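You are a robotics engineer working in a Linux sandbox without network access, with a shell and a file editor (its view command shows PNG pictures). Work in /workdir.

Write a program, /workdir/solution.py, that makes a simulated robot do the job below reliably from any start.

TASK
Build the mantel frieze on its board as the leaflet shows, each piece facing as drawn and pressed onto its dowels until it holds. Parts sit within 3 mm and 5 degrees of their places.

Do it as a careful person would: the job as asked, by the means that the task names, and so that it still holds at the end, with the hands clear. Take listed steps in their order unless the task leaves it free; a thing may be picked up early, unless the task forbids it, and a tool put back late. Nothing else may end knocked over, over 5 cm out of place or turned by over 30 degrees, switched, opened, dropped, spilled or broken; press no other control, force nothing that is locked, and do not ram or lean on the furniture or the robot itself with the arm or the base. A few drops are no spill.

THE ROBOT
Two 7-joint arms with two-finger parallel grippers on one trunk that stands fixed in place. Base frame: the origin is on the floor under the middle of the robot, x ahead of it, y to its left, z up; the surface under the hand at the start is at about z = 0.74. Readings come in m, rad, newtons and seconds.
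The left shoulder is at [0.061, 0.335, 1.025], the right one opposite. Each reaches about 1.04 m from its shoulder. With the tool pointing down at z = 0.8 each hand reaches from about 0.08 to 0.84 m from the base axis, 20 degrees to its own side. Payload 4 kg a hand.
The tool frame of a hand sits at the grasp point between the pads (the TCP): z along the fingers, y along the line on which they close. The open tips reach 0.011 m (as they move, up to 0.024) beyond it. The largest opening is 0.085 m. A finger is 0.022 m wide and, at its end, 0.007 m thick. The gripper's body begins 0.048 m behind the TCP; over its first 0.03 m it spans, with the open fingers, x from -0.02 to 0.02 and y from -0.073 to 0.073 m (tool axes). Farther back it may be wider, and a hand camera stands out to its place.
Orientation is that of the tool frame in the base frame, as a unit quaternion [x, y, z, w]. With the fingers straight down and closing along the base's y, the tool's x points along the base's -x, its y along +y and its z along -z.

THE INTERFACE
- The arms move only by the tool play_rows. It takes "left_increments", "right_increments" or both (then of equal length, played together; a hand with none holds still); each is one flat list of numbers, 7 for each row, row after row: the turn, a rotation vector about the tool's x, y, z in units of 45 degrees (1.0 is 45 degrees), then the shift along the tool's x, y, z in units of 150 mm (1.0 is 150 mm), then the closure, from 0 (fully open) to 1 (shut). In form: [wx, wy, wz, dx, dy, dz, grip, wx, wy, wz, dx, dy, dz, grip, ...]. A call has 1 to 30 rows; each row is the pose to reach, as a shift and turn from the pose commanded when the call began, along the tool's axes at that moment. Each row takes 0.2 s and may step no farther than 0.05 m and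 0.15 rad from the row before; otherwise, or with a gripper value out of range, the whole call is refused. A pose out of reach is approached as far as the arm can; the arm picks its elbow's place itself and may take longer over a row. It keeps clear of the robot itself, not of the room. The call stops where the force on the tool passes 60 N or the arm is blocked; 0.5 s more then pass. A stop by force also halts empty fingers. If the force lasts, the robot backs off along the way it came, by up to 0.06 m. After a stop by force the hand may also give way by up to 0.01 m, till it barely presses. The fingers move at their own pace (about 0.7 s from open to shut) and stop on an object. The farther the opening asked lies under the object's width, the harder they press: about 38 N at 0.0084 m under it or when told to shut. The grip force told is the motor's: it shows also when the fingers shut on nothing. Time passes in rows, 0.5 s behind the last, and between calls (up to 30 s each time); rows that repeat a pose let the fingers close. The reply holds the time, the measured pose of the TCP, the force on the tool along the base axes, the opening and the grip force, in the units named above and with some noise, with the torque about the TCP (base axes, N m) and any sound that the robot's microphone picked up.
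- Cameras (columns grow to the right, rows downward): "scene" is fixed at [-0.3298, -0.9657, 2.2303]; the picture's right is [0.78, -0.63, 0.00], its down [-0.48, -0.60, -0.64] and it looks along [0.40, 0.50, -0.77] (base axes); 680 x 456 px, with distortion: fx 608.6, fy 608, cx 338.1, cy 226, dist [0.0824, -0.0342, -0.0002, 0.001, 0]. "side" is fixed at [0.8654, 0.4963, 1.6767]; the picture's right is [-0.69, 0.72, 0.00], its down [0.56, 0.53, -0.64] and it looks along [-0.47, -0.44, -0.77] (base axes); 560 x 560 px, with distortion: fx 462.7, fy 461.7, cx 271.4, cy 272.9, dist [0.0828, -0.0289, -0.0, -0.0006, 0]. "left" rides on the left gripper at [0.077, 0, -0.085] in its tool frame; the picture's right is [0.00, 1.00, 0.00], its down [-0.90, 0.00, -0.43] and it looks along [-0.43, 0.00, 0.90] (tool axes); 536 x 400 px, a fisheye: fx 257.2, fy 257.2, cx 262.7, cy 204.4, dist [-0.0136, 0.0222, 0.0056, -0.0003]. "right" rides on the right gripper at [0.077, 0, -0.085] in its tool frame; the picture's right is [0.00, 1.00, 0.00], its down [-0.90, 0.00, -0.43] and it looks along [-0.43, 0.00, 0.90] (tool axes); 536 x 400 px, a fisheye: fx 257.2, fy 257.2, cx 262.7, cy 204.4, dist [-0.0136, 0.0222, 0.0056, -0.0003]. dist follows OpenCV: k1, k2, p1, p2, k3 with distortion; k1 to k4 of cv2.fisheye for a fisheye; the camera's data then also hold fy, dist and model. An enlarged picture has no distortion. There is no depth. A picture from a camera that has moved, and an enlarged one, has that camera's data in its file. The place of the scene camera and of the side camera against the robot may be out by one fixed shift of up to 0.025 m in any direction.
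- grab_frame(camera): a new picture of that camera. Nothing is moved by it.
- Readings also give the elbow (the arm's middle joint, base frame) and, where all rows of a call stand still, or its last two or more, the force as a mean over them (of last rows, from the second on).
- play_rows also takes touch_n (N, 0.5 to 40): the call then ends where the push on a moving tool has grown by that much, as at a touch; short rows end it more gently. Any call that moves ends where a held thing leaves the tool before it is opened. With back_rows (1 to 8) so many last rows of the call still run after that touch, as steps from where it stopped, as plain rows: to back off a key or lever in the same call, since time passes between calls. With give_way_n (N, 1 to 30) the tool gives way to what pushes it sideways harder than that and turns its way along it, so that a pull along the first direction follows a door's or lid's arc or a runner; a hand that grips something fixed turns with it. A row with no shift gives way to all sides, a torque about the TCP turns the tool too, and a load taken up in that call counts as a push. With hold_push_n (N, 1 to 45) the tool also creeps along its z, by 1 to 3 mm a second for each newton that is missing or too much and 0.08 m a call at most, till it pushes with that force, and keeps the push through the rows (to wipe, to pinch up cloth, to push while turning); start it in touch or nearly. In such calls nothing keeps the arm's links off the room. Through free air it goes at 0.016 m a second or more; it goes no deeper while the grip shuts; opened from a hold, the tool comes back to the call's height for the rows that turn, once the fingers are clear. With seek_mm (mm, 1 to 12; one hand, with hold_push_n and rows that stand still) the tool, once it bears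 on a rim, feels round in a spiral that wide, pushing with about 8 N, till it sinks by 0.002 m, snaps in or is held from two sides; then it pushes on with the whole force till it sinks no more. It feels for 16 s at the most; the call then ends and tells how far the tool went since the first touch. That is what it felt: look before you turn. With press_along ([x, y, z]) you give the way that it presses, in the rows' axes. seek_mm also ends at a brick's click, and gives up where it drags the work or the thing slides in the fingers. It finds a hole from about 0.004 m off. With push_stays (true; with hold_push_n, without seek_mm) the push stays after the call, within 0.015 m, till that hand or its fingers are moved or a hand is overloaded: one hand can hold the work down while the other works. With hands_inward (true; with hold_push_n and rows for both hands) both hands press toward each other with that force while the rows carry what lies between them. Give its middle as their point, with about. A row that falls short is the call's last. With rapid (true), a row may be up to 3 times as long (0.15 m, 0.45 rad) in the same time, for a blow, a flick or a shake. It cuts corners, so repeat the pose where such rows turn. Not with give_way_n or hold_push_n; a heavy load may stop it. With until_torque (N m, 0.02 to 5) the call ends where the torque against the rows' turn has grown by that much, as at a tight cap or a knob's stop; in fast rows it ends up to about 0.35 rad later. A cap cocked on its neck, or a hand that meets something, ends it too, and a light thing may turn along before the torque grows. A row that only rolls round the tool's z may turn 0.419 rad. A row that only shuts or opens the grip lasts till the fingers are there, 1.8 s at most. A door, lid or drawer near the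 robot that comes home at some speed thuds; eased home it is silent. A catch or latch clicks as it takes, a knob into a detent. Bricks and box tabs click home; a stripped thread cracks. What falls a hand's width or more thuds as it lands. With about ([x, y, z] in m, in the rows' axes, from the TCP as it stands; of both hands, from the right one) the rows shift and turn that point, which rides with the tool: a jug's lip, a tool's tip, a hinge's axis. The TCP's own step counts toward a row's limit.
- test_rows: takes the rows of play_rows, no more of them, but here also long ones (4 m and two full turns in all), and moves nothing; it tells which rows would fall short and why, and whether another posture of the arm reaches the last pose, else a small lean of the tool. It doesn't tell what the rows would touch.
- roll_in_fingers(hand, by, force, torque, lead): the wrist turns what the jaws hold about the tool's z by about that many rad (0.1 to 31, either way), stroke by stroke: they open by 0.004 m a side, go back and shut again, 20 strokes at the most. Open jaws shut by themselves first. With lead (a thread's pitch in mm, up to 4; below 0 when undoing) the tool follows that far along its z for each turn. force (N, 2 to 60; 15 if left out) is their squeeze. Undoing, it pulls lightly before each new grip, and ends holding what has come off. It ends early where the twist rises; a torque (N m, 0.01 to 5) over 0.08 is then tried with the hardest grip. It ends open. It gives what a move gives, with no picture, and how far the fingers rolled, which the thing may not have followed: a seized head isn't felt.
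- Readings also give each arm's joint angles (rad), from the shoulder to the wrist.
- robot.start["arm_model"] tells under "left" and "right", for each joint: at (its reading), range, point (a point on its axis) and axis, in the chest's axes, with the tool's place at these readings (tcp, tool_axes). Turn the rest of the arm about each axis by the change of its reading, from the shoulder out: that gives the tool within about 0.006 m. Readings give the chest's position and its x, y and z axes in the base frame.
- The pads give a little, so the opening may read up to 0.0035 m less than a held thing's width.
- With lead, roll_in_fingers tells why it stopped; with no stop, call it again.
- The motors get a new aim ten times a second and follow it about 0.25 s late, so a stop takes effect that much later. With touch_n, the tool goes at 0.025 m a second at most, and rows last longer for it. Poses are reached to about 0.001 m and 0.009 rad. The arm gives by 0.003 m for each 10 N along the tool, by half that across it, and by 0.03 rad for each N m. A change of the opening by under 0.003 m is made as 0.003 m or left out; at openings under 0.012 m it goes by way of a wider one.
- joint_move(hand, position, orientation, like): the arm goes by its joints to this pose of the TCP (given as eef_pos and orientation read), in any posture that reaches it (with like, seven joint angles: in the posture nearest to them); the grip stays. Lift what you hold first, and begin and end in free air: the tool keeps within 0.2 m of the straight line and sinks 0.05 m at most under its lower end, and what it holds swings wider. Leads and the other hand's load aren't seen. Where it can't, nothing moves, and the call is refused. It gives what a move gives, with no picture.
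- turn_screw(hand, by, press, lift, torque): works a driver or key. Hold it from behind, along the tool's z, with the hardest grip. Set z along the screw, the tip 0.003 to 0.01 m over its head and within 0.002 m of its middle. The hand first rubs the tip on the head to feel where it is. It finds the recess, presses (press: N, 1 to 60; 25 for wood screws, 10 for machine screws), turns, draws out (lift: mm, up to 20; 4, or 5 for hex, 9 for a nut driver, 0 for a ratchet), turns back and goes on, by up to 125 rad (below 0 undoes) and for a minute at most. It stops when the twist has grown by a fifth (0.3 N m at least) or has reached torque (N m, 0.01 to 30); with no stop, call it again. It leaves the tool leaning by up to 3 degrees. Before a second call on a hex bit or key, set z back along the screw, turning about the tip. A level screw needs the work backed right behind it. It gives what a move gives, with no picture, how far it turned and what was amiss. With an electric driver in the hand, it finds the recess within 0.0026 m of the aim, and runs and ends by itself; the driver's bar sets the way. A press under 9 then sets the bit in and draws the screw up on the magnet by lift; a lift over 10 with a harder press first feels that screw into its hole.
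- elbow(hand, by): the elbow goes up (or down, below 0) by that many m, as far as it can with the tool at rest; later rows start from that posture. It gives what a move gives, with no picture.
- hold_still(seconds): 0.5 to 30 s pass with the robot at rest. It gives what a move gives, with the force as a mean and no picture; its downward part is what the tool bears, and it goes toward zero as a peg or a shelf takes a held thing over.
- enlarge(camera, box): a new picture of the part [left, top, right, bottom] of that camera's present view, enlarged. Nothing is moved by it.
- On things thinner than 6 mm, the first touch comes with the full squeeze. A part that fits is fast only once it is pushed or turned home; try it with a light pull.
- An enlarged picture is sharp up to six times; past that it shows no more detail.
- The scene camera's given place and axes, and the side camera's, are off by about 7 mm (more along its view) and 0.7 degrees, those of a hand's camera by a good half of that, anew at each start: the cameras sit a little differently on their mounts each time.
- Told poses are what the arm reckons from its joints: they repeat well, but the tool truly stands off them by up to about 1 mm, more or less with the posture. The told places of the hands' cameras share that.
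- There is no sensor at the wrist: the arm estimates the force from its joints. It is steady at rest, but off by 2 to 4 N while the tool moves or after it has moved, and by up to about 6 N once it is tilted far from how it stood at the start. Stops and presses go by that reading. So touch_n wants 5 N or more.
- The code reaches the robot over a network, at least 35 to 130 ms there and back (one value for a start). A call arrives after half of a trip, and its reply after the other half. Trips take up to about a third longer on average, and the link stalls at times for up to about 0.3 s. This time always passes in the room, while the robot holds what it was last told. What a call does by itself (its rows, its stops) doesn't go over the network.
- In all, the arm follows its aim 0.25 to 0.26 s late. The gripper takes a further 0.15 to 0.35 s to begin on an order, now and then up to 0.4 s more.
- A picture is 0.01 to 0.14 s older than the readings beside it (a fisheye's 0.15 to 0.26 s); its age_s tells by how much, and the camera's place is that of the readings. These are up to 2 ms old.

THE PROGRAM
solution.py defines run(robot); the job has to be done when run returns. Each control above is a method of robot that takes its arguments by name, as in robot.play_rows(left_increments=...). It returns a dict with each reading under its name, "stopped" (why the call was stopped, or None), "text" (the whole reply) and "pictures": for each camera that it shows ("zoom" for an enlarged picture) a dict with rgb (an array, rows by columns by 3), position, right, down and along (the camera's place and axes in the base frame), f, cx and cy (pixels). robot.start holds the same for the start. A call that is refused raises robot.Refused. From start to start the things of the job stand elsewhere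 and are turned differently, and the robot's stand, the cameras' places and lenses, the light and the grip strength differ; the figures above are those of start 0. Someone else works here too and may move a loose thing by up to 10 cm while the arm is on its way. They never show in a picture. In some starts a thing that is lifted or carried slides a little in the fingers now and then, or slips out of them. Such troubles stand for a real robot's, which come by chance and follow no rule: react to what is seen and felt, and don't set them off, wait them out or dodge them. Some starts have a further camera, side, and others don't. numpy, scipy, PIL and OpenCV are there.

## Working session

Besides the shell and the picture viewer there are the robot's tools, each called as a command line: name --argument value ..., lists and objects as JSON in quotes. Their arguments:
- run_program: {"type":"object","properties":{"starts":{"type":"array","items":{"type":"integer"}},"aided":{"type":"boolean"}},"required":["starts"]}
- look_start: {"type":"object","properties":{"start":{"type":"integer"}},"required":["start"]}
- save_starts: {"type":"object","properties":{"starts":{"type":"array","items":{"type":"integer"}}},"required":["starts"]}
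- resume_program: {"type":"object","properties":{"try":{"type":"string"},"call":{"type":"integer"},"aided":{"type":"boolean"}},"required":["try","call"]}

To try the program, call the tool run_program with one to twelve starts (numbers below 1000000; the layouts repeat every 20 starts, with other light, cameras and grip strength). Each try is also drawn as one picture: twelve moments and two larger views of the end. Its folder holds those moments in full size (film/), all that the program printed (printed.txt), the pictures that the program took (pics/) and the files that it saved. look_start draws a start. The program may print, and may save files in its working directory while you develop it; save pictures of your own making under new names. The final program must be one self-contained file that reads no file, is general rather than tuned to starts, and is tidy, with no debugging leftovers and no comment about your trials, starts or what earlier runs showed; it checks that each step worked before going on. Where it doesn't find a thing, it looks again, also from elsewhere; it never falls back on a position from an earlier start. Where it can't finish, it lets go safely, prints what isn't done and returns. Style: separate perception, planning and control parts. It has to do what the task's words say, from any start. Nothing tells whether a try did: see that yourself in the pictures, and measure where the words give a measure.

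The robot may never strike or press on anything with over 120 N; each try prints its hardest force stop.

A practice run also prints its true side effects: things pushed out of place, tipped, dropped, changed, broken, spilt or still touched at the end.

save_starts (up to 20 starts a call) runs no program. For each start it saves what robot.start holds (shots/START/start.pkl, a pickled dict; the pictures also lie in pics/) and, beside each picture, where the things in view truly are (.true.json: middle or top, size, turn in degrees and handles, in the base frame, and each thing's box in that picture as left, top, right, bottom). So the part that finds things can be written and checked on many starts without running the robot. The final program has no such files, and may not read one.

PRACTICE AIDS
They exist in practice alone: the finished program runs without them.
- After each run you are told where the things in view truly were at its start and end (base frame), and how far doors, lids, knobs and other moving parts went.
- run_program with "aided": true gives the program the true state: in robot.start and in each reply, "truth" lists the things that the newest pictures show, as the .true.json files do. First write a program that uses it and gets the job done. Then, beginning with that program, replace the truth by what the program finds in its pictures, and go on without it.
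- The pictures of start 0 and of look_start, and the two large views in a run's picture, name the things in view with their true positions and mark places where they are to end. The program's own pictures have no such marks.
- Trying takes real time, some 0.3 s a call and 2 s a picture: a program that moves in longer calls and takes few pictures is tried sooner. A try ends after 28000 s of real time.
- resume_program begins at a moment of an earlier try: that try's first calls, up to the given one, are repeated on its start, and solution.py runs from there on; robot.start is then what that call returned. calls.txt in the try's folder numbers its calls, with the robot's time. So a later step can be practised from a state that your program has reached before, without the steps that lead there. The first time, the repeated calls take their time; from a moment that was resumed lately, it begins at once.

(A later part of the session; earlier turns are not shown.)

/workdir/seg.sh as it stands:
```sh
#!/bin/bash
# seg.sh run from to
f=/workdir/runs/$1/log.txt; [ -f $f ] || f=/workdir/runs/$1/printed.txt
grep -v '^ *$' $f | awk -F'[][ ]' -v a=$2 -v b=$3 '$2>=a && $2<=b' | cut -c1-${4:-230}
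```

```bash
cd /workdir; cat src/00_head.py src/10_geometry.py src/20_parts.py src/25_scene.py
```

```text
"""Builds the mantel frieze on its board.

The hand cameras survey the table and are calibrated on the board's dowels.  Then, in the
leaflet's order, each piece is identified from close by, picked up (by way of a new grip or the
other hand if need be), sighted over its dowels, slid onto them and pressed until it snaps home.
After a setback the hands are emptied, the piece is looked for, and the work goes on.

Parts: geometry; the kit and the scene; perception; planning; control; the job.
"""

import itertools

import cv2
import numpy as np
from numpy.lib.stride_tricks import sliding_window_view
from scipy.optimize import least_squares
from scipy.spatial import ConvexHull
from scipy.spatial.transform import Rotation


# ======================================================================================
# Geometry: poses are 4 x 4 matrices, lengths are in metres
# ======================================================================================

MM = 0.001
DEG = np.pi / 180
EX, EY, EZ = np.eye(3)


def pose(rotation=np.eye(3), position=(0, 0, 0)):
    out = np.eye(4)
    out[:3, :3], out[:3, 3] = rotation, position
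    return out


def shift(x=0.0, y=0.0, z=0.0):
    return pose(position=(x, y, z))


def turn(axis, angle):
    return pose(cv2.Rodrigues(np.asarray(axis, float) * angle)[0])


def inverse(a):
    return pose(a[:3, :3].T, -a[:3, :3].T @ a[:3, 3])


def apply(a, points):
    return np.asarray(points) @ a[:3, :3].T + a[:3, 3]


def unit(v):
    return v / (np.linalg.norm(v, axis=-1, keepdims=True) + 1e-12)


def rotation_vector(a):
    return Rotation.from_matrix(a[:3, :3]).as_rotvec()


def from_twist(twist):
    """Pose from a shift (first three) and a rotation vector (last three)."""
    return pose(cv2.Rodrigues(np.asarray(twist[3:], float))[0], twist[:3])


def to_twist(a):
    return np.r_[a[:3, 3], rotation_vector(a)]


def heading(a):
    """Turn of a frame's x axis about the vertical."""
    return np.arctan2(a[1, 0], a[0, 0])


def wrap(angle):
    return (angle + np.pi) % (2 * np.pi) - np.pi


def turn_between(start, poses):
    return np.arccos(np.clip(((poses[..., :3, :3] * start[:3, :3]).sum((-1, -2)) - 1) / 2, -1, 1))


def tipped_onto(down):
    """The least turn that makes this direction point down."""
    down = unit(np.asarray(down, float))
    axis = np.cross(down, -EZ)
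    return turn(unit(axis) if np.linalg.norm(axis) > 1e-6 else EY, np.arccos(-down[2]))


class Convex:
    """Convex solid given by its corner points."""

    def __init__(self, corners):
        hull = ConvexHull(corners)
        self.corners, planes = hull.points[hull.vertices], hull.equations
        self.planes = planes[np.unique(planes.round(5) + 0.0, axis=0, return_index=True)[1]]

    def distance(self, points):
        """Lower bound of the distance to the solid, negative inside."""
        return (points @ self.planes[:, :3].T + self.planes[:, 3]).max(-1)

    def hides(self, eye, points, margin=0.0):
        """Which points cannot be seen from the eye; the solid is grown by the margin."""
        at_eye = self.planes[:, :3] @ eye + self.planes[:, 3] - margin
        rate = (points - eye) @ self.planes[:, :3].T
        rate[np.abs(rate) < 1e-12] = 1e-12
        crossing = -at_eye / rate
        enter = np.where(rate < 0, crossing, 0.0).max(1)
        leave = np.where(rate > 0, crossing, 1.0).min(1)
        return enter < leave


def box_corners(low, high):
    return np.array(list(itertools.product(*zip(low, high))), float)


class Boxes:
    """Oriented boxes, each given by a frame and its (low, high) corners in that frame."""

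    def __init__(self, groups):
        frames = np.array([frame for frame, bounds in groups for _ in bounds])
        bounds = np.concatenate([np.reshape(bounds, (-1, 2, 3)) for _, bounds in groups])
        self.axes, self.halves = frames[:, :3, :3], (bounds[:, 1] - bounds[:, 0]) / 2
        self.middles = frames[:, :3, 3] + np.einsum("nij,nj->ni", self.axes, bounds.mean(1))

    def lowest(self, frames):
        """Height of the lowest corner, with the boxes carried by each of these frames."""
        up = frames[:, 2, :3]
        depths = (np.abs(np.einsum("fi,nij->fnj", up, self.axes)) * self.halves).sum(2)
        return frames[:, 2, 3] + (up @ self.middles.T - depths).min(1)

    def gaps(self, frames, others, limit):
        """Clearance (up to the limit) from the other boxes, with these carried by each frame."""
        middles = np.einsum("fij,nj->fni", frames[:, :3, :3], self.middles) + frames[:, None, :3, 3]
        radii = np.linalg.norm(self.halves, axis=1) + limit
        out = np.full(len(frames), float(limit))
        for middle, axes, half in zip(others.middles, others.axes, others.halves):
            local = (middles - middle) @ axes
            f, n = np.nonzero(np.square(np.maximum(np.abs(local) - half, 0)).sum(2) < radii ** 2)
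            own = np.swapaxes(axes.T @ frames[f, :3, :3] @ self.axes[n], 1, 2)
            crossed = np.cross(own[:, :, None], np.eye(3)).reshape(-1, 9, 3)
            lines = np.concatenate([np.broadcast_to(np.eye(3), own.shape), own, unit(crossed)], 1)
            apart = (np.abs(np.einsum("pli,pi->pl", lines, local[f, n])) - np.abs(lines) @ half
                     - (np.abs(lines @ np.swapaxes(own, 1, 2)) * self.halves[n, None]).sum(2))
            apart[np.square(lines).sum(2) < 0.5] = -1
            np.minimum.at(out, f, apart.max(1))
        return out


class Shape:
    """Rigid body made of convex solids, with points sampled along the edges a camera can see."""

    SPACING = 1.2 * MM
    CREASE = 24 * DEG

    def __init__(self):
        self.solids = []
        self.corners = np.zeros((0, 3))
        self.edges = np.zeros((0, 13))      # point, direction, two face normals, is a crease

    def add_edge(self, a, b, normal1, normal2, crease=None, spacing=SPACING):
        count = max(1, int(round(np.linalg.norm(b - a) / spacing)))
        along = (np.arange(count)[:, None] + 0.5) / count
        if crease is None:
            crease = normal1 @ normal2 < np.cos(self.CREASE)
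        rest = np.tile(np.r_[unit(b - a), normal1, normal2, crease], (count, 1))
        self.edges = np.vstack([self.edges, np.c_[a + along * (b - a), rest]])

    def add_loft(self, rings, caps=(True, True), solid=True, spacing=SPACING):
        """Surface through rings of points that run anticlockwise about the first-to-last axis."""
        rings = np.asarray(rings, float)
        following = np.roll(rings, -1, 1)
        faces = unit(np.cross(following[:-1] - rings[1:], following[1:] - rings[:-1]))
        axis = unit(np.cross(rings[0], following[0]).sum(0))
        levels, count = rings.shape[:2]
        for k, i in itertools.product(range(levels), range(count)):
            if k < levels - 1:
                self.add_edge(rings[k, i], rings[k + 1, i], faces[k, i - 1], faces[k, i], None, spacing)
            if (k > 0 or caps[0]) and (k < levels - 1 or caps[1]):
                below = faces[k - 1, i] if k > 0 else -axis
                above = faces[k, i] if k < levels - 1 else axis
                self.add_edge(rings[k, i], following[k, i], below, above, None, spacing)
        self.corners = np.vstack([self.corners, *rings])
        if solid:
            self.solids.append(Convex(np.vstack(rings)))

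    def thinned(self, point, radius, count):
        """A copy with only about so many edge points, all near a point that becomes its origin."""
        shape = Shape()
        shape.solids = [Convex(solid.corners - point) for solid in self.solids]
        edges = self.edges[np.linalg.norm(self.edges[:, :3] - point, axis=1) < radius]
        shape.edges = edges[::max(1, (edges[:, 12] > 0).sum() // count)] - np.r_[point, np.zeros(10)]
        return shape

    def visible_edges(self, eye):
        """Edge points and directions seen from the eye (all in the shape's own frame)."""
        points = self.edges[:, :3]
        sight = eye - points
        front1 = (sight * self.edges[:, 6:9]).sum(1) > 0
        front2 = (sight * self.edges[:, 9:12]).sum(1) > 0
        edges = self.edges[(front1 != front2) | (front1 & (self.edges[:, 12] > 0))]
        for solid in self.solids:
            edges = edges[~solid.hides(eye, edges[:, :3], -0.1 * MM)]
        return edges[:, :3], edges[:, 3:6]


def circle(radius, count=24):
    angles = np.arange(count) * 2 * np.pi / count
    return radius * np.c_[np.cos(angles), np.sin(angles)]


def ring(outline, axis, level):
    """A plane outline (mm) as points in space, at the given level (mm) along axis 0, 1 or 2."""
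    points = np.c_[np.full(len(outline), level), np.asarray(outline, float)]
    return np.roll(points, axis, 1) * MM


# ======================================================================================
# The kit and the leaflet (sizes in mm).  The board's frame lies in the middle of its face,
# x toward the cornice, y along the frieze, z up.  A piece's frame lies in its underside,
# between its dowel holes, and is parallel to the board's when the piece is in its place.
# ======================================================================================

BOARD_HALF = np.array([89.0, 215.0])
BOARD_THICKNESS = 18.0
FENCE_WIDTH = 14.0          # the board lies loose between four fences
FENCE_LEVEL = -4.0
DOWEL_HEIGHT = 8.1
HOME_HEIGHT = 0.4           # of the underside of a piece that is pressed home
THICK_DOWEL, THIN_DOWEL = 3.8, 2.85
LEAFLET_WIDTH = 425.0
COLUMNS = (180.0, 60.0, -60.0, -180.0)


def rectangle(half_a, half_b, middle=0.0):
    return np.array([(-1, -1), (1, -1), (1, 1), (-1, 1)]) * (half_a, half_b) + (middle, 0)


def add_bevelled_bar(shape, half_x, height, bevel, middle=0.0):
    outline = rectangle(half_x, 24, middle)
    top = rectangle(half_x - bevel, 24 - bevel, middle)
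    shape.add_loft([ring(outline, 2, 0), ring(outline, 2, height - bevel), ring(top, 2, height)])


def grooved_block_shape():
    shape, outline = Shape(), [(-24, 0), (24, 0)]
    for y in (16, 0, -16):
        ridge = [(y + 8, 10.5), (y + 4, 14), (y - 4, 14)]
        outline += ridge
        section = [(y - 8, 0), (y + 8, 0), *ridge, (y - 8, 10.5)]
        shape.solids.append(Convex(np.vstack([ring(section, 0, -35), ring(section, 0, 24)])))
    outline.append((-24, 10.5))
    shape.add_loft([ring(outline, 0, -35), ring(outline, 0, 24)], caps=(True, False), solid=False)
    add_bevelled_bar(shape, 5.5, 17, 0.5, middle=29.5)
    x, y, z = shape.edges[:, :3].T / MM
    shape.edges = shape.edges[(np.abs(x - 24) > 0.01) | (z > 10.5)]     # the cap has no seam
    return shape


def rosette_shape():
    shape = Shape()
    section = [(21, 0), (21, 10.4), (19.5, 13), (17.5, 13), (15.5, 10), (12.5, 10), (10.8, 12.5),
               (9, 12.5), (7, 10.3), (5, 13.3)]
    rings = [ring(circle(radius, 32), 2, z) for radius, z in section]
    shape.add_loft(rings, solid=False)
    shape.solids.append(Convex(np.vstack([rings[0], ring(circle(21, 32), 2, 10)])))
    shoulder = np.abs(shape.edges[:, 2] - 10.4 * MM) < 0.01 * MM
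    shape.edges[shoulder, 12] = 0       # rounded: it only shows in outline
    return shape


def toothed_strip_shape():
    shape = Shape()
    add_bevelled_bar(shape, 6.5, 16, 0.7)
    for y in np.arange(-20, 21, 8):
        shape.add_loft([ring(circle(3.55, 16) + (y, 11.5), 0, -16.5),
                        ring(circle(2.2, 16) + (y, 11.5), 0, -6.5)], caps=(True, False))
    return shape


def tall_block_shape():
    shape = Shape()
    outline = [(-24, 0), (24, 0), (24, 31), (21, 34), (-21, 34), (-24, 31)]
    shape.add_loft([ring(outline, 0, -7), ring(outline, 0, 7)])
    return shape


def strip_shape(top):
    """A long strip, from the (x, z) points of its upper side in order of rising x."""
    shape, length = Shape(), BOARD_HALF[1]
    outline = [(0, top[0][0])] + [(z, x) for x, z in top] + [(0, top[-1][0])]
    shape.add_loft([ring(outline, 1, -length), ring(outline, 1, length)], solid=False)
    for (x0, z0), (x1, z1) in zip(top, top[1:]):
        if x1 > x0:
            section = [(0, x0), (0, x1), (z0, x0), (z1, x1)]
            shape.solids.append(Convex(np.vstack([ring(section, 1, -length), ring(section, 1, length)])))
    return shape


class Kind:
    """One kind of piece: its shape, its dowel holes, and the places it takes on the board."""

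    def __init__(self, name, shape, boxes, downs, pinches, crown, holes, dowel, row, columns,
                 turns=1, away=0, is_dark=False):
        self.name, self.shape, self.dowel, self.is_dark = name, shape, dowel, is_dark
        self.pinches = pinches                          # axes to close the fingers on, with costs
        self.crown = np.array(crown) * MM               # where to press it home
        self.boxes = np.array(boxes, float) * MM        # (low, high) corners; the first is gripped
        self.low, self.high = self.boxes[:, 0].min(0), self.boxes[:, 1].max(0)
        self.middle = (self.low + self.high) / 2
        self.hull = Convex(shape.corners)
        self.holes = np.array(holes, float)
        self.slots = [shift(row * MM, y * MM, HOME_HEIGHT * MM) for y in columns]
        self.symmetries = [turn(EZ, 2 * np.pi * k / turns) for k in range(turns)]
        self.away = away        # along x, the side that is clear of neighbours when it goes on
        self.is_long = self.high[1] > 0.1
        self.rests = [self.resting_on(down) for down in downs]      # upright comes first
        self.all_rests = [rest @ symmetry for rest in self.rests for symmetry in self.symmetries]
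        for hole in self.holes:
            rim = ring(circle(dowel + 0.3, 16) + hole, 2, 0)
            for a, b in zip(rim, np.roll(rim, -1, 0)):
                shape.add_edge(a, b, -EZ, -EZ, True)

    def resting_on(self, down):
        """The piece's pose with this direction down and its middle over the origin of a level top."""
        tipped = tipped_onto(down)
        return shift(*-apply(tipped, self.middle)[:2], -apply(tipped, self.hull.corners)[:, 2].min()) @ tipped

    def cover(self, place):
        """About the area of table that it covers in this pose."""
        return 0.8 * ConvexHull(apply(place, self.hull.corners)[:, :2]).volume

    def nearest_rest(self, place):
        return max(self.all_rests, key=lambda rest: rest[2, :3] @ place[2, :3])

    def settled(self, place, height):
        """The pose nearest to this one in which the piece rests on a level top at that height."""
        rest = self.nearest_rest(place)
        return shift(*apply(place, self.middle)[:2], height) @ turn(EZ, heading(place @ inverse(rest))) @ rest


QUARTER_ROUND = [(4 - 12 * np.cos(a), 14 + 12 * np.sin(a)) for a in np.arange(7) * 15 * DEG]
CORNICE_TOP = [(-15, 38), (-3, 38), (-3, 40), (0, 40), (2, 43), (9, 47), (11, 52), (15, 52)]

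GROOVED = Kind("grooved block", grooved_block_shape(),
               boxes=[((-35, -24, 0), (35, 24, 11)), ((-35, -24, 0), (35, 24, 14)),
                      ((24, -24, 0), (35, 24, 17))],
               downs=[-EZ, (-0.05, 0, 1), EY, -EY], pinches={1: 0, 0: 0.3, 2: 1.5}, crown=(0, 0, 14),
               holes=[(-18, 0), (18, 0)], dowel=THICK_DOWEL, row=-7.7, columns=COLUMNS)
ROSETTE = Kind("rosette", rosette_shape(),
               boxes=[((-21, -7, 0), (21, 7, 10.5)), ((-19.5, -19.5, 0), (19.5, 19.5, 13.3))],
               downs=[-EZ, EZ], pinches={0: 0, 2: 1.5}, crown=(0, 0, 13.3),
               holes=[(0, 0)], dowel=THICK_DOWEL, row=-7.7, columns=(120, 0, -120), turns=12,
               is_dark=True)
BAND = Kind("dark band", strip_shape([(-7, 21), (-6, 22), (6, 22), (7, 21)]),
            boxes=[((-7, -215, 0), (7, 215, 22))],
            downs=[-EZ, EX, EZ], pinches={0: 0, 2: 0.5}, crown=(0, 0, 22),
            holes=[(0, -120), (0, 120)], dowel=THIN_DOWEL, row=-50.3, columns=(0,), turns=2, away=-1,
            is_dark=True)
TOOTHED = Kind("toothed strip", toothed_strip_shape(),
               boxes=[((-6.5, -24, 0), (6.5, 24, 16)), ((-16.5, -24, 8), (0, 24, 15))],
               downs=[-EZ, EZ, EX, EY, -EY], pinches={1: 0, 0: 1.5, 2: 1}, crown=(0, 0, 16),
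               holes=[(0, -14), (0, 14)], dowel=THIN_DOWEL, row=-64.4, columns=COLUMNS, away=-1)
MOULDING = Kind("rounded moulding", strip_shape(QUARTER_ROUND + [(8, 26)]),
                boxes=[((-8, -215, 0), (8, 215, 17.5)), ((-6.5, -215, 0), (8, 215, 22)),
                       ((-3, -215, 0), (8, 215, 26))],
                downs=[-EZ, EX, -EX], pinches={0: 0, 2: 1.5}, crown=(4.5, 0, 26),
                holes=[(0, -150), (0, 150)], dowel=THIN_DOWEL, row=36.0, columns=(0,), away=1)
TALL = Kind("tall block", tall_block_shape(),
            boxes=[((-7, -24, 0), (7, 24, 31)), ((-7, -22, 0), (7, 22, 34))],
            downs=[-EZ, EX, EZ, EY], pinches={1: 0, 0: 0.3, 2: 0.3}, crown=(0, 0, 34),
            holes=[(0, -14), (0, 14)], dowel=THIN_DOWEL, row=51.6, columns=COLUMNS, turns=2, away=1)
CORNICE = Kind("cornice", strip_shape(CORNICE_TOP),
               boxes=[((-15, -215, 0), (15, 215, 38)), ((-3, -215, 0), (15, 215, 46)),
                      ((8, -215, 0), (15, 215, 52))],
               downs=[-EZ, EX, -EX, (-14, 0, 26)], pinches={0: 0, 2: 3}, crown=(13, 0, 52),
               holes=[(0, -120), (0, 120)], dowel=THICK_DOWEL, row=74.2, columns=(0,), away=1)

LEAFLET_ORDER = (GROOVED, ROSETTE, BAND, TOOTHED, MOULDING, TALL, CORNICE)
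DOWELS = np.array([(*(slot[:2, 3] / MM + hole), kind.dowel)
                   for kind in LEAFLET_ORDER for slot in kind.slots for hole in kind.holes])


def board_outline():
    shape, corners = Shape(), ring(rectangle(*BOARD_HALF), 2, 0)
    for a, b in zip(corners, np.roll(corners, -1, 0)):
        shape.add_edge(a, b, EZ, unit(np.cross(b - a, EZ)), spacing=2.5 * MM)
    return shape


BOARD_OUTLINE = board_outline()
BOARD_BOX = np.array([(*-BOARD_HALF, -BOARD_THICKNESS), (*BOARD_HALF, 0)]) * MM
FENCE_BOXES = [BOARD_BOX + np.array([(-x, -y, 0), (x, y, FENCE_LEVEL)]) * MM
               for x, y in np.eye(2) * FENCE_WIDTH]


# The robot's trunk in the base frame, and the hand in its tool frame.

TRUNK_BOX = np.array([(-0.2, -0.42, 0.0), (0.13, 0.42, 1.6)])
MAX_OPENING = 0.0853


def finger_reach(opening):
    """How far the fingertips stand beyond the TCP: they swing on links as they close."""
    return np.sqrt(0.0575 ** 2 - (opening / 2 - 0.0055) ** 2) - 0.033


def hand_boxes(opening, slack=0.0):
    """(low, high) corners of boxes round the hand; the slack is room for the fingers to open by."""
    inner, outer, tip = opening / 2, (opening + slack) / 2, finger_reach(opening)
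    fingers = [((-half_width, near, tip - back), (half_width, far, tip - front))
               for thickness, front, back, half_width in ((0.0072, 0, 0.007, 0.011),
                                                          (0.0145, 0.007, 0.038, 0.011),
                                                          (0.0400, 0.038, 0.073, 0.019))
               for near, far in ((inner, outer + thickness), (-outer - thickness, -inner))]
    return np.array(fingers + [((-0.020, -0.073, -0.110), (0.020, 0.073, -0.048)),      # links
                               ((-0.040, -0.042, -0.250), (0.040, 0.042, -0.105)),      # body
                               ((-0.057, -0.018, -0.130), (-0.035, 0.018, -0.087)),     # plug
                               ((0.040, -0.015, -0.130), (0.100, 0.015, -0.090)),       # camera
                               ((0.035, -0.049, -0.182), (0.088, 0.049, -0.146)),       # bracket
                               ((-0.052, -0.052, -0.360), (0.052, 0.052, -0.250))])     # wrist


# ======================================================================================
# The scene: what is believed to be where
# ======================================================================================

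class Piece:
    """One piece of the kit; its score tells how well the pictures bore it out."""

    def __init__(self, kind, place, score=0.0):
        self.kind, self.pose, self.score = kind, place, score
        self.slot = None        # its place on the board, once it sits there
        self.holds = False      # pressed home
        self.inspected = False  # identified from close by
        self.askew = False      # it has fallen, and does not rest flat on the table

    @property
    def middle(self):
        return apply(self.pose, self.kind.middle)

    def distance_to(self, point):
        return self.kind.hull.distance(apply(inverse(self.pose), point))

    def outline_points(self):
        return apply(self.pose, self.kind.shape.edges[::25, :3])

    def blockers(self, margin=0.5 * MM):
        return [(self.pose, self.kind.hull, margin)]


class Scene:
    """The table, the board, the leaflet's stand and the pieces, in the base frame."""

    def __init__(self):
        self.table_height = 0.74
        self.table_outline = None
        self.board = None
        self.stand = []         # (frame, box) round the leaflet's stand, if it was seen
        self.pieces = []
        self.blocked = []       # (frame, boxes) where a load has met something unknown
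        self.is_stale = False   # something has moved, and it is not known where to

    @property
    def loose(self):
        return [piece for piece in self.pieces if piece.slot is None]

    @property
    def placed(self):
        return [piece for piece in self.pieces if piece.slot is not None]

    def free_slots(self, kind):
        return [slot for slot in kind.slots if not any(piece.slot is slot for piece in self.pieces)]

    def wanted(self, is_long):
        """The kinds of strip, or of small piece, that are not yet all on the board."""
        return [kind for kind in LEAFLET_ORDER if kind.is_long == is_long and self.free_slots(kind)]

    def surplus(self, kind):
        return sum(piece.kind is kind for piece in self.pieces) - len(kind.slots)

    def forget(self, pieces):
        self.pieces = [piece for piece in self.pieces if piece not in pieces]

    def set_board(self, board):
        self.board = board
        for piece in self.placed:
            piece.pose = board @ piece.slot

    def inside_table(self, points):
        """How far these points lie inside the table's edge."""
        corners = self.table_outline
        sides = unit(np.roll(corners, -1, 0) - corners)
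        inward = np.c_[-sides[:, 1], sides[:, 0]]
        return (np.asarray(points)[..., :2] @ inward.T - (corners * inward).sum(1)).min(-1)

    def obstacles(self, without=None, further=()):
        """Boxes round everything that stands on the table."""
        groups = [(np.eye(4), [TRUNK_BOX]), *self.stand, *self.blocked, *further]
        if self.board is not None:
            dowels = [((x - r, y - r, 0), (x + r, y + r, DOWEL_HEIGHT)) for x, y, r in DOWELS]
            groups.append((self.board, [BOARD_BOX, *FENCE_BOXES, *np.array(dowels) * MM]))
        groups += [(piece.pose, piece.kind.boxes) for piece in self.pieces if piece is not without]
        return Boxes(groups)

    def stand_blockers(self):
        return [(frame, Convex(box_corners(*box)), 2 * MM) for frame, boxes in self.stand for box in boxes]

    def fixed_blockers(self):
        board = [(self.board, Convex(box_corners(*box)), 2 * MM) for box in (BOARD_BOX, *FENCE_BOXES)]
        return board + self.stand_blockers() + self.blockers(self.placed, 2 * MM)

    @staticmethod
    def blockers(pieces, margin=0.5 * MM):
        return [blocker for piece in pieces for blocker in piece.blockers(margin)]

    def near(self, piece, distance):
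        """The other pieces that come within about this distance of it."""
        return [other for other in self.pieces if other is not piece
                and min(piece.distance_to(other.middle), other.distance_to(piece.middle)) < distance]
```

```bash
cd /workdir; cat src/30_fit.py src/32_board.py src/34_calibrate.py src/36_survey.py
```

```text
# ======================================================================================
# Perception, part 1: pictures, and fitting a shape's edges to them
# ======================================================================================

def told_camera_pose(picture):
    axes = np.column_stack([picture["right"], picture["down"], picture["along"]])
    return pose(Rotation.from_matrix(axes).as_matrix(), picture["position"])


class View:
    """An enlarged (pinhole) picture, with the camera's pose and the solids that may block it."""

    def __init__(self, picture, camera=None, blockers=()):
        self.rgb = picture["rgb"]
        self.f = float(picture["f"])
        self.centre = np.array([picture["cx"], picture["cy"]], float)
        self.size = np.array(self.rgb.shape[1::-1])
        self.camera = told_camera_pose(picture) if camera is None else camera
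        self.blockers = list(blockers)      # (pose, Convex, margin)
        self.smooth = cv2.GaussianBlur(self.rgb.astype(np.float32), (0, 0), 0.8)
        self.warmth = np.log((self.smooth[..., 0] + 8) / (self.smooth[..., 2] + 8))

    @property
    def eye(self):
        return self.camera[:3, 3]

    def project(self, points):
        local = apply(inverse(self.camera), points)
        return self.f * local[..., :2] / np.maximum(local[..., 2:], 1e-4) + self.centre

    def shows(self, points, border=3, blockers=()):
        pixels = self.project(points)
        seen = ((pixels > border) & (pixels < self.size - 1 - border)).all(1)
        for place, solid, margin in itertools.chain(self.blockers, blockers):
            back = inverse(place)
            seen[seen] = ~solid.hides(apply(back, self.eye), apply(back, points[seen]), margin)
        return seen

    def sample(self, pixels, image=None):
        pixels = pixels.astype(np.float32)
        return cv2.remap(self.smooth if image is None else image, pixels[..., 0], pixels[..., 1],
                         cv2.INTER_LINEAR, borderMode=cv2.BORDER_REPLICATE)


class EdgeMatches:
    """For each visible edge point of a shape, the nearest clear edge in one picture."""

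    def __init__(self, view, shape, place, reach, blockers=(), limit=700):
        self.view = view
        points, directions = shape.visible_edges(apply(inverse(place), view.eye))
        seen = np.flatnonzero(view.shows(apply(place, points), reach + 3, blockers))
        self.length = len(seen) * Shape.SPACING
        if len(seen) > limit:
            seen = seen[np.linspace(0, len(seen) - 1, limit).astype(int)]
        self.points = points[seen]
        pixels = view.project(apply(place, self.points))
        along = view.project(apply(place, self.points + directions[seen] * 0.1 * MM)) - pixels
        along = unit(along)
        self.normals = np.c_[-along[:, 1], along[:, 0]]
        self.offsets, self.weights = np.zeros((2, len(seen)))
        if len(seen):
            self._search(pixels, along, reach)
        self.targets = (pixels * self.normals).sum(1) + self.offsets

    def _search(self, pixels, along, reach):
        steps = np.arange(-reach - 2, reach + 3.0)
        lines = pixels[:, None] + steps[:, None] * self.normals[:, None]
        profile = sum(self.view.sample(lines + k * along[:, None]) for k in (-2, 0, 2)) / 3
        slope = np.linalg.norm(profile[:, 2:] - profile[:, :-2], axis=2)
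        contrast = slope / (np.linalg.norm(profile[:, 1:-1], axis=2) + 60)
        before, here, after = slope[:, :-2], slope[:, 1:-1], slope[:, 2:]
        strength = np.minimum(contrast[:, 1:-1], 0.2) * ((here >= before) & (here > after))
        nearness = np.exp(-0.5 * (steps[2:-2] / (0.6 * reach)) ** 2)
        best = (np.sqrt(strength) * nearness * (strength > 0.02)).argmax(1)
        at = np.arange(len(best)), best
        bend = np.minimum(before[at] - 2 * here[at] + after[at], -1e-6)
        self.offsets = steps[2:-2][best] + np.clip(0.5 * (before[at] - after[at]) / bend, -0.5, 0.5)
        self.weights = np.clip((strength[at] - 0.02) / 0.06, 0, 1)

    def linearise(self, place):
        """Pixel errors, and their derivatives by a twist in the shape's own frame."""
        relative = inverse(self.view.camera) @ place
        local = apply(relative, self.points)
        flat = local[:, :2] / local[:, 2:]
        errors = ((self.view.f * flat + self.view.centre) * self.normals).sum(1) - self.targets
        slope = np.c_[self.normals, -(self.normals * flat).sum(1)] * self.view.f / local[:, 2:]
        slope = slope @ relative[:3, :3]
        return errors, np.c_[slope, np.cross(self.points, slope)]


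class Fit:
    """Pose fitted to pictures from a first guess.

    match(pose, reach) gives the matches for one round. The spread holds the standard
    deviations of the guess, as a twist in the frame 'about' (its own frame by default)."""

    PIXEL_NOISE = 1.5

    def __init__(self, match, guess, spread, reaches, about=None):
        self.pose = guess.copy()
        frame = np.eye(4) if about is None else inverse(about) @ guess
        lever = np.cross(frame[:3, 3], frame[:3, :3].T).T
        adjoint = np.block([[frame[:3, :3], lever], [np.zeros((3, 3)), frame[:3, :3]]])
        scaled = adjoint / np.asarray(spread, float)[:, None]
        prior = scaled.T @ scaled
        for reach in reaches:
            self.matches = match(self.pose, reach)
            weights = np.concatenate([m.weights for m in self.matches])
            for scale in (0.6 * reach, 0.35 * reach, 0.25 * reach):
                errors, slopes = map(np.concatenate,
                                     zip(*[m.linearise(self.pose) for m in self.matches]))
                trust = weights / (1 + (errors / scale) ** 2) ** 2 / self.PIXEL_NOISE ** 2
                self.information = slopes.T @ (slopes * trust[:, None])
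                pull = slopes.T @ (trust * errors) + prior @ to_twist(inverse(guess) @ self.pose)
                self.pose = self.pose @ from_twist(-np.linalg.solve(self.information + prior, pull))
        self.covariance = np.linalg.inv(self.information + prior)
        self.agreement = np.minimum(weights, 1) * np.exp(-0.5 * errors ** 2)
        self.support = self.agreement.sum() / max(len(errors), 1)

    @property
    def evidence(self):
        """Length of the edges that were found, less a share of all that should have shown."""
        return (self.support - 0.18) * np.mean([m.length for m in self.matches])


def fit_shape(views, shape, guess, spread, reaches=(14, 8, 5, 3, 3), about=None, blockers=(), limit=700):
    def match(place, reach):
        return [EdgeMatches(view, shape, place, reach, blockers, limit) for view in views]
    return Fit(match, guess, spread, reaches, about)


# ======================================================================================
# Perception, part 2: the board by its dowels, and the cameras' true places on the hands
# ======================================================================================

class DowelMatches:
    """Where the board's dowels show in one picture, found by matching a drawing of each."""

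    GRID = 0.3          # mm a pixel, in a patch of the picture laid onto the board's face
    SHADES = np.array([-0.6, 0.39, 0.17, -0.27])    # side, chamfer, top, shade round the foot

    def __init__(self, view, board, reach, blockers=()):
        self.view = view
        eye = apply(inverse(board), view.eye) / MM
        grey = view.rgb.astype(np.float32).mean(2)
        points, targets, weights = [], [], []
        for x, y, radius in DOWELS:
            outline = np.vstack([ring(circle(radius + 1.5, 6) + (x, y), 2, z) for z in (0, DOWEL_HEIGHT)])
            if not view.shows(apply(board, outline), 8, blockers).all():
                continue
            offset, score = self._locate(grey, board, np.array([x, y]), radius, eye, reach)
            if score > 0.55:
                foot = np.array([x, y, 0]) * MM
                points.append(foot)
                targets.append(view.project(apply(board, foot + np.r_[offset, 0] * MM)))
                weights.append(min(1.0, (score - 0.5) / 0.3))
        self.points = np.repeat(np.reshape(points, (-1, 3)), 2, 0)
        self.normals = np.tile(np.eye(2), (len(points), 1))
        self.targets = np.ravel(targets)
        self.weights = np.repeat(weights, 2) * 30.0     # a dowel is worth many edge points

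    linearise = EdgeMatches.linearise

    @staticmethod
    def _layers(grid, eye, radius):
        """Cover of a dowel's side, chamfer and top, and its shade, as seen against the board."""
        def discs(levels, radii):
            growth = eye[2] / (eye[2] - np.asarray(levels))
            middles = -eye[:2] * (growth[:, None] - 1)
            gaps = np.hypot(grid[..., :1] - middles[:, 0], grid[..., 1:] - middles[:, 1])
            return (gaps - radii * growth).min(-1)

        shoulder, tip = DOWEL_HEIGHT - 0.63 * radius, 0.52 * radius
        chamfer = discs(np.linspace(shoulder, DOWEL_HEIGHT, 4), np.linspace(radius, tip, 4))
        whole = np.minimum(discs(np.linspace(0, shoulder, 6), radius), chamfer)
        covers = [0.5 - 0.5 * np.tanh(gap / 0.45) for gap in (whole, chamfer, discs([DOWEL_HEIGHT], tip))]
        shade = np.exp(-np.maximum(discs([0], radius), 0) / 1.5) * (1 - covers[0])
        return np.stack(covers + [shade], -1)

    def _locate(self, grey, board, place, radius, eye, reach):
        eye = eye - np.r_[place, 0]
        tip = -eye[:2] * DOWEL_HEIGHT / (eye[2] - DOWEL_HEIGHT)
        half = np.ceil((np.abs(tip) / 2 + radius + 1.5) / self.GRID).astype(int)
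        extra = int(reach / self.GRID) + 1

        def grid(border):
            axes = [np.arange(-n - border, n + border + 1) * self.GRID for n in half]
            return np.stack(np.meshgrid(*axes), -1) + tip / 2

        def patch(points):
            flat = np.concatenate([points + place, np.zeros_like(points[..., :1])], -1) * MM
            return self.view.sample(self.view.project(apply(board, flat)), grey)

        inner = grid(0)
        layers = self._layers(inner, eye, radius)
        drawing = (layers @ self.SHADES).astype(np.float32)
        scores = cv2.matchTemplate(patch(grid(extra)), drawing, cv2.TM_CCOEFF_NORMED)
        offset = (np.array(cv2.minMaxLoc(scores)[3]) - extra) * self.GRID
        basis = np.c_[layers.reshape(-1, 4), np.ones(drawing.size), inner.reshape(-1, 2)]
        for _ in range(3):
            seen = patch(inner + offset).ravel()
            shades = np.linalg.lstsq(basis, seen, rcond=None)[0]
            slopes = np.stack(np.gradient(layers @ shades[:4], self.GRID)[::-1], -1).reshape(-1, 2)
            step = np.linalg.lstsq(np.c_[basis, slopes], seen, rcond=None)[0][-2:]
            offset = offset - np.clip(step, -0.4, 0.4)
        flat = seen - basis[:, 4:] @ shades[4:]
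        return offset, np.corrcoef(flat, drawing.ravel())[0, 1]


def fit_board(view, guess):
    """Fit the bare board to one view, from a rough guess."""
    def match(place, reach):
        found = [DowelMatches(view, place, 0.4 * reach)]
        if reach < 10:
            found.append(EdgeMatches(view, BOARD_OUTLINE, place, reach))
        return found

    return Fit(match, guess, [0.006, 0.006, 0.005, 0.01, 0.01, 0.02], (24, 12, 5, 3))


def solve_mount(views, fits, mount, board):
    """The camera's true pose on the hand, and the board's, from the board as fitted in each view."""
    arm_scatter = np.diag(np.repeat([0.25 * MM, 0.001], 3) ** 2)
    sightings = [(view.tool, inverse(view.camera) @ fit.pose,
                  np.linalg.cholesky(np.linalg.inv(fit.covariance + arm_scatter)).T)
                 for view, fit in zip(views, fits)]

    def misses(change):
        camera, place = mount @ from_twist(change[:6]), board @ from_twist(change[6:])
        priors = [change[:3] / (6 * MM), change[3:6] / 0.02, rotation_vector(place)[:2] / 0.002]
        return np.concatenate([weight @ to_twist(inverse(place) @ tool @ camera @ seen)
                               for tool, seen, weight in sightings] + priors)

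    change = least_squares(misses, np.zeros(12), x_scale=MM, loss="soft_l1", f_scale=2).x
    scatter = np.sqrt(np.mean(misses(change) ** 2))
    return mount @ from_twist(change[:6]), board @ from_twist(change[6:]), scatter


# ======================================================================================
# Perception, part 3: the table, the board and the leaflet's stand, from high up
# ======================================================================================

class Grid:
    """Square cells on a level plane; rows run along y and columns along x."""

    def __init__(self, low, high, cell, height):
        self.low, self.cell, self.height = np.asarray(low, float), cell, height
        x, y = np.meshgrid(*[np.arange(a, b, cell) for a, b in zip(low, high)])
        self.points = np.stack([x, y, np.full_like(x, height)], -1)
        self.shape = x.shape

    def position(self, cells):
        return self.low + self.cell * np.asarray(cells)

    def seen(self, view, blockers=()):
        return view.shows(self.points.reshape(-1, 3), 2, blockers).reshape(self.shape)

    def lay(self, view, image):
        return view.sample(view.project(self.points), image)


def fill(mask, cells):
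    """Mark the convex hull of these (column, row) points."""
    cv2.fillConvexPoly(mask, cv2.convexHull(np.round(cells * 16).astype(np.int32)), 1, shift=4)
    return mask


def grown(mask, cells):
    size = 2 * abs(cells) + 1
    change = cv2.dilate if cells > 0 else cv2.erode
    return change(mask.astype(np.uint8), cv2.getStructuringElement(cv2.MORPH_ELLIPSE, (size, size))) > 0


def largest_patch(mask):
    count, labels, stats, _ = cv2.connectedComponentsWithStats(mask.astype(np.uint8), connectivity=4)
    return labels == 1 + stats[1:, cv2.CC_STAT_AREA].argmax() if count > 1 else mask


def table_warmth(views):
    """Ratio of red to blue on the table, which is the bluest large thing in these pictures."""
    values = np.concatenate([view.warmth[::4, ::4].ravel() for view in views])
    return np.median(values[np.abs(values - np.percentile(values, 8)) < 0.1])


class Overview:
    """High pictures of the table, laid into one map.  Their warmth is zero on the table."""

    CELL = 4 * MM
    EXTENT = (0.1, -0.9), (1.15, 0.9)

    def __init__(self, views, height):
        self.views, self.height = views, height
        self.grid = Grid(*self.EXTENT, self.CELL, height)
        bare = sum(self.grid.seen(view) & (self.grid.lay(view, view.warmth) < 0.11) for view in views)
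        self.bare = grown(grown(bare > 0, -1), 1)

    @staticmethod
    def _pale(view, grid):
        green = view.smooth[..., 1]
        return ((grid.lay(view, green) > 1.3 * np.median(green[view.warmth < 0.11]))
                & (grid.lay(view, view.warmth) > 0.25))

    def table_outline(self):
        table = self.bare & largest_patch(grown(self.bare, 6))
        corners = cv2.approxPolyDP(cv2.convexHull(cv2.findNonZero(table.astype(np.uint8))), 2, True)
        return self.grid.position(corners[:, 0])

    def _oblong(self, field, inner, outer, yaws):
        """Level pose at which a box covers the field's +1 and the rest of an outer box its -1."""
        half, best = 66, (0.5, None)
        field = np.pad(field.astype(np.float32), half)
        for yaw in yaws * DEG:
            inside, around = (fill(np.zeros((2 * half + 1,) * 2, np.uint8),
                                   apply(turn(EZ, yaw), box_corners(*box))[:, :2] / self.CELL + half)
                              for box in (inner, outer))
            rim = around > inside
            pattern = (inside / inside.sum() - rim / rim.sum()).astype(np.float32) / 2
            _, score, _, at = cv2.minMaxLoc(cv2.matchTemplate(field, pattern, cv2.TM_CCORR))
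            if score > best[0]:
                best = score, shift(*self.grid.position(at), self.height) @ turn(EZ, yaw)
        return best[1]

    def board(self):
        """The pale oblong of the board's size, give or take half a turn; None if there is none."""
        top = Grid(*self.EXTENT, self.CELL, self.height + BOARD_THICKNESS * MM)
        seen = np.array([top.seen(view) for view in self.views])
        pale = np.array([self._pale(view, top) for view in self.views])
        field = ((2 * pale - 1) * seen).sum(0) / np.maximum(seen.sum(0), 1)
        fenced = np.min(FENCE_BOXES, (0, 1)), np.max(FENCE_BOXES, (0, 1))
        guess = self._oblong(field, BOARD_BOX, fenced, np.arange(-90, 90, 2))
        if guess is None:
            return None
        return fit_shape(self.views, BOARD_OUTLINE, shift(z=BOARD_THICKNESS * MM) @ guess,
                         [0.01, 0.01, 0.005, 0.003, 0.003, 0.04], (8, 5, 3)).pose

    def stand(self, board):
        """A box that leans back from the leaflet's bottom edge, as [(frame, [box])], or []."""
        table = fill(np.zeros(self.grid.shape, np.uint8), (self.table_outline() - self.grid.low) / self.CELL)
        behind = self.grid.points[..., 0] > board[0, 3] + BOARD_HALF[0] * MM
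        half, rim = LEAFLET_WIDTH * MM / 2, 0.012
        edge = self._oblong(np.where(self.bare | ~behind, -1, 1) * table, ((0, -half, 0), (0.06, half, 0)),
                            ((-rim, -half - rim, 0), (0.06, half + rim, 0)), np.arange(-30, 31))
        box = np.array([(-0.008, -half - 0.005, 0), (0.30, half + 0.005, 0.33)])
        return [] if edge is None else [(edge @ turn(EY, 28 * DEG), [box])]
```

```bash
cd /workdir; ./seg.sh 044_start86 0 45
```

```text
[28 89s 57] SETBACK the board was not found [85.3, 85.3]
```

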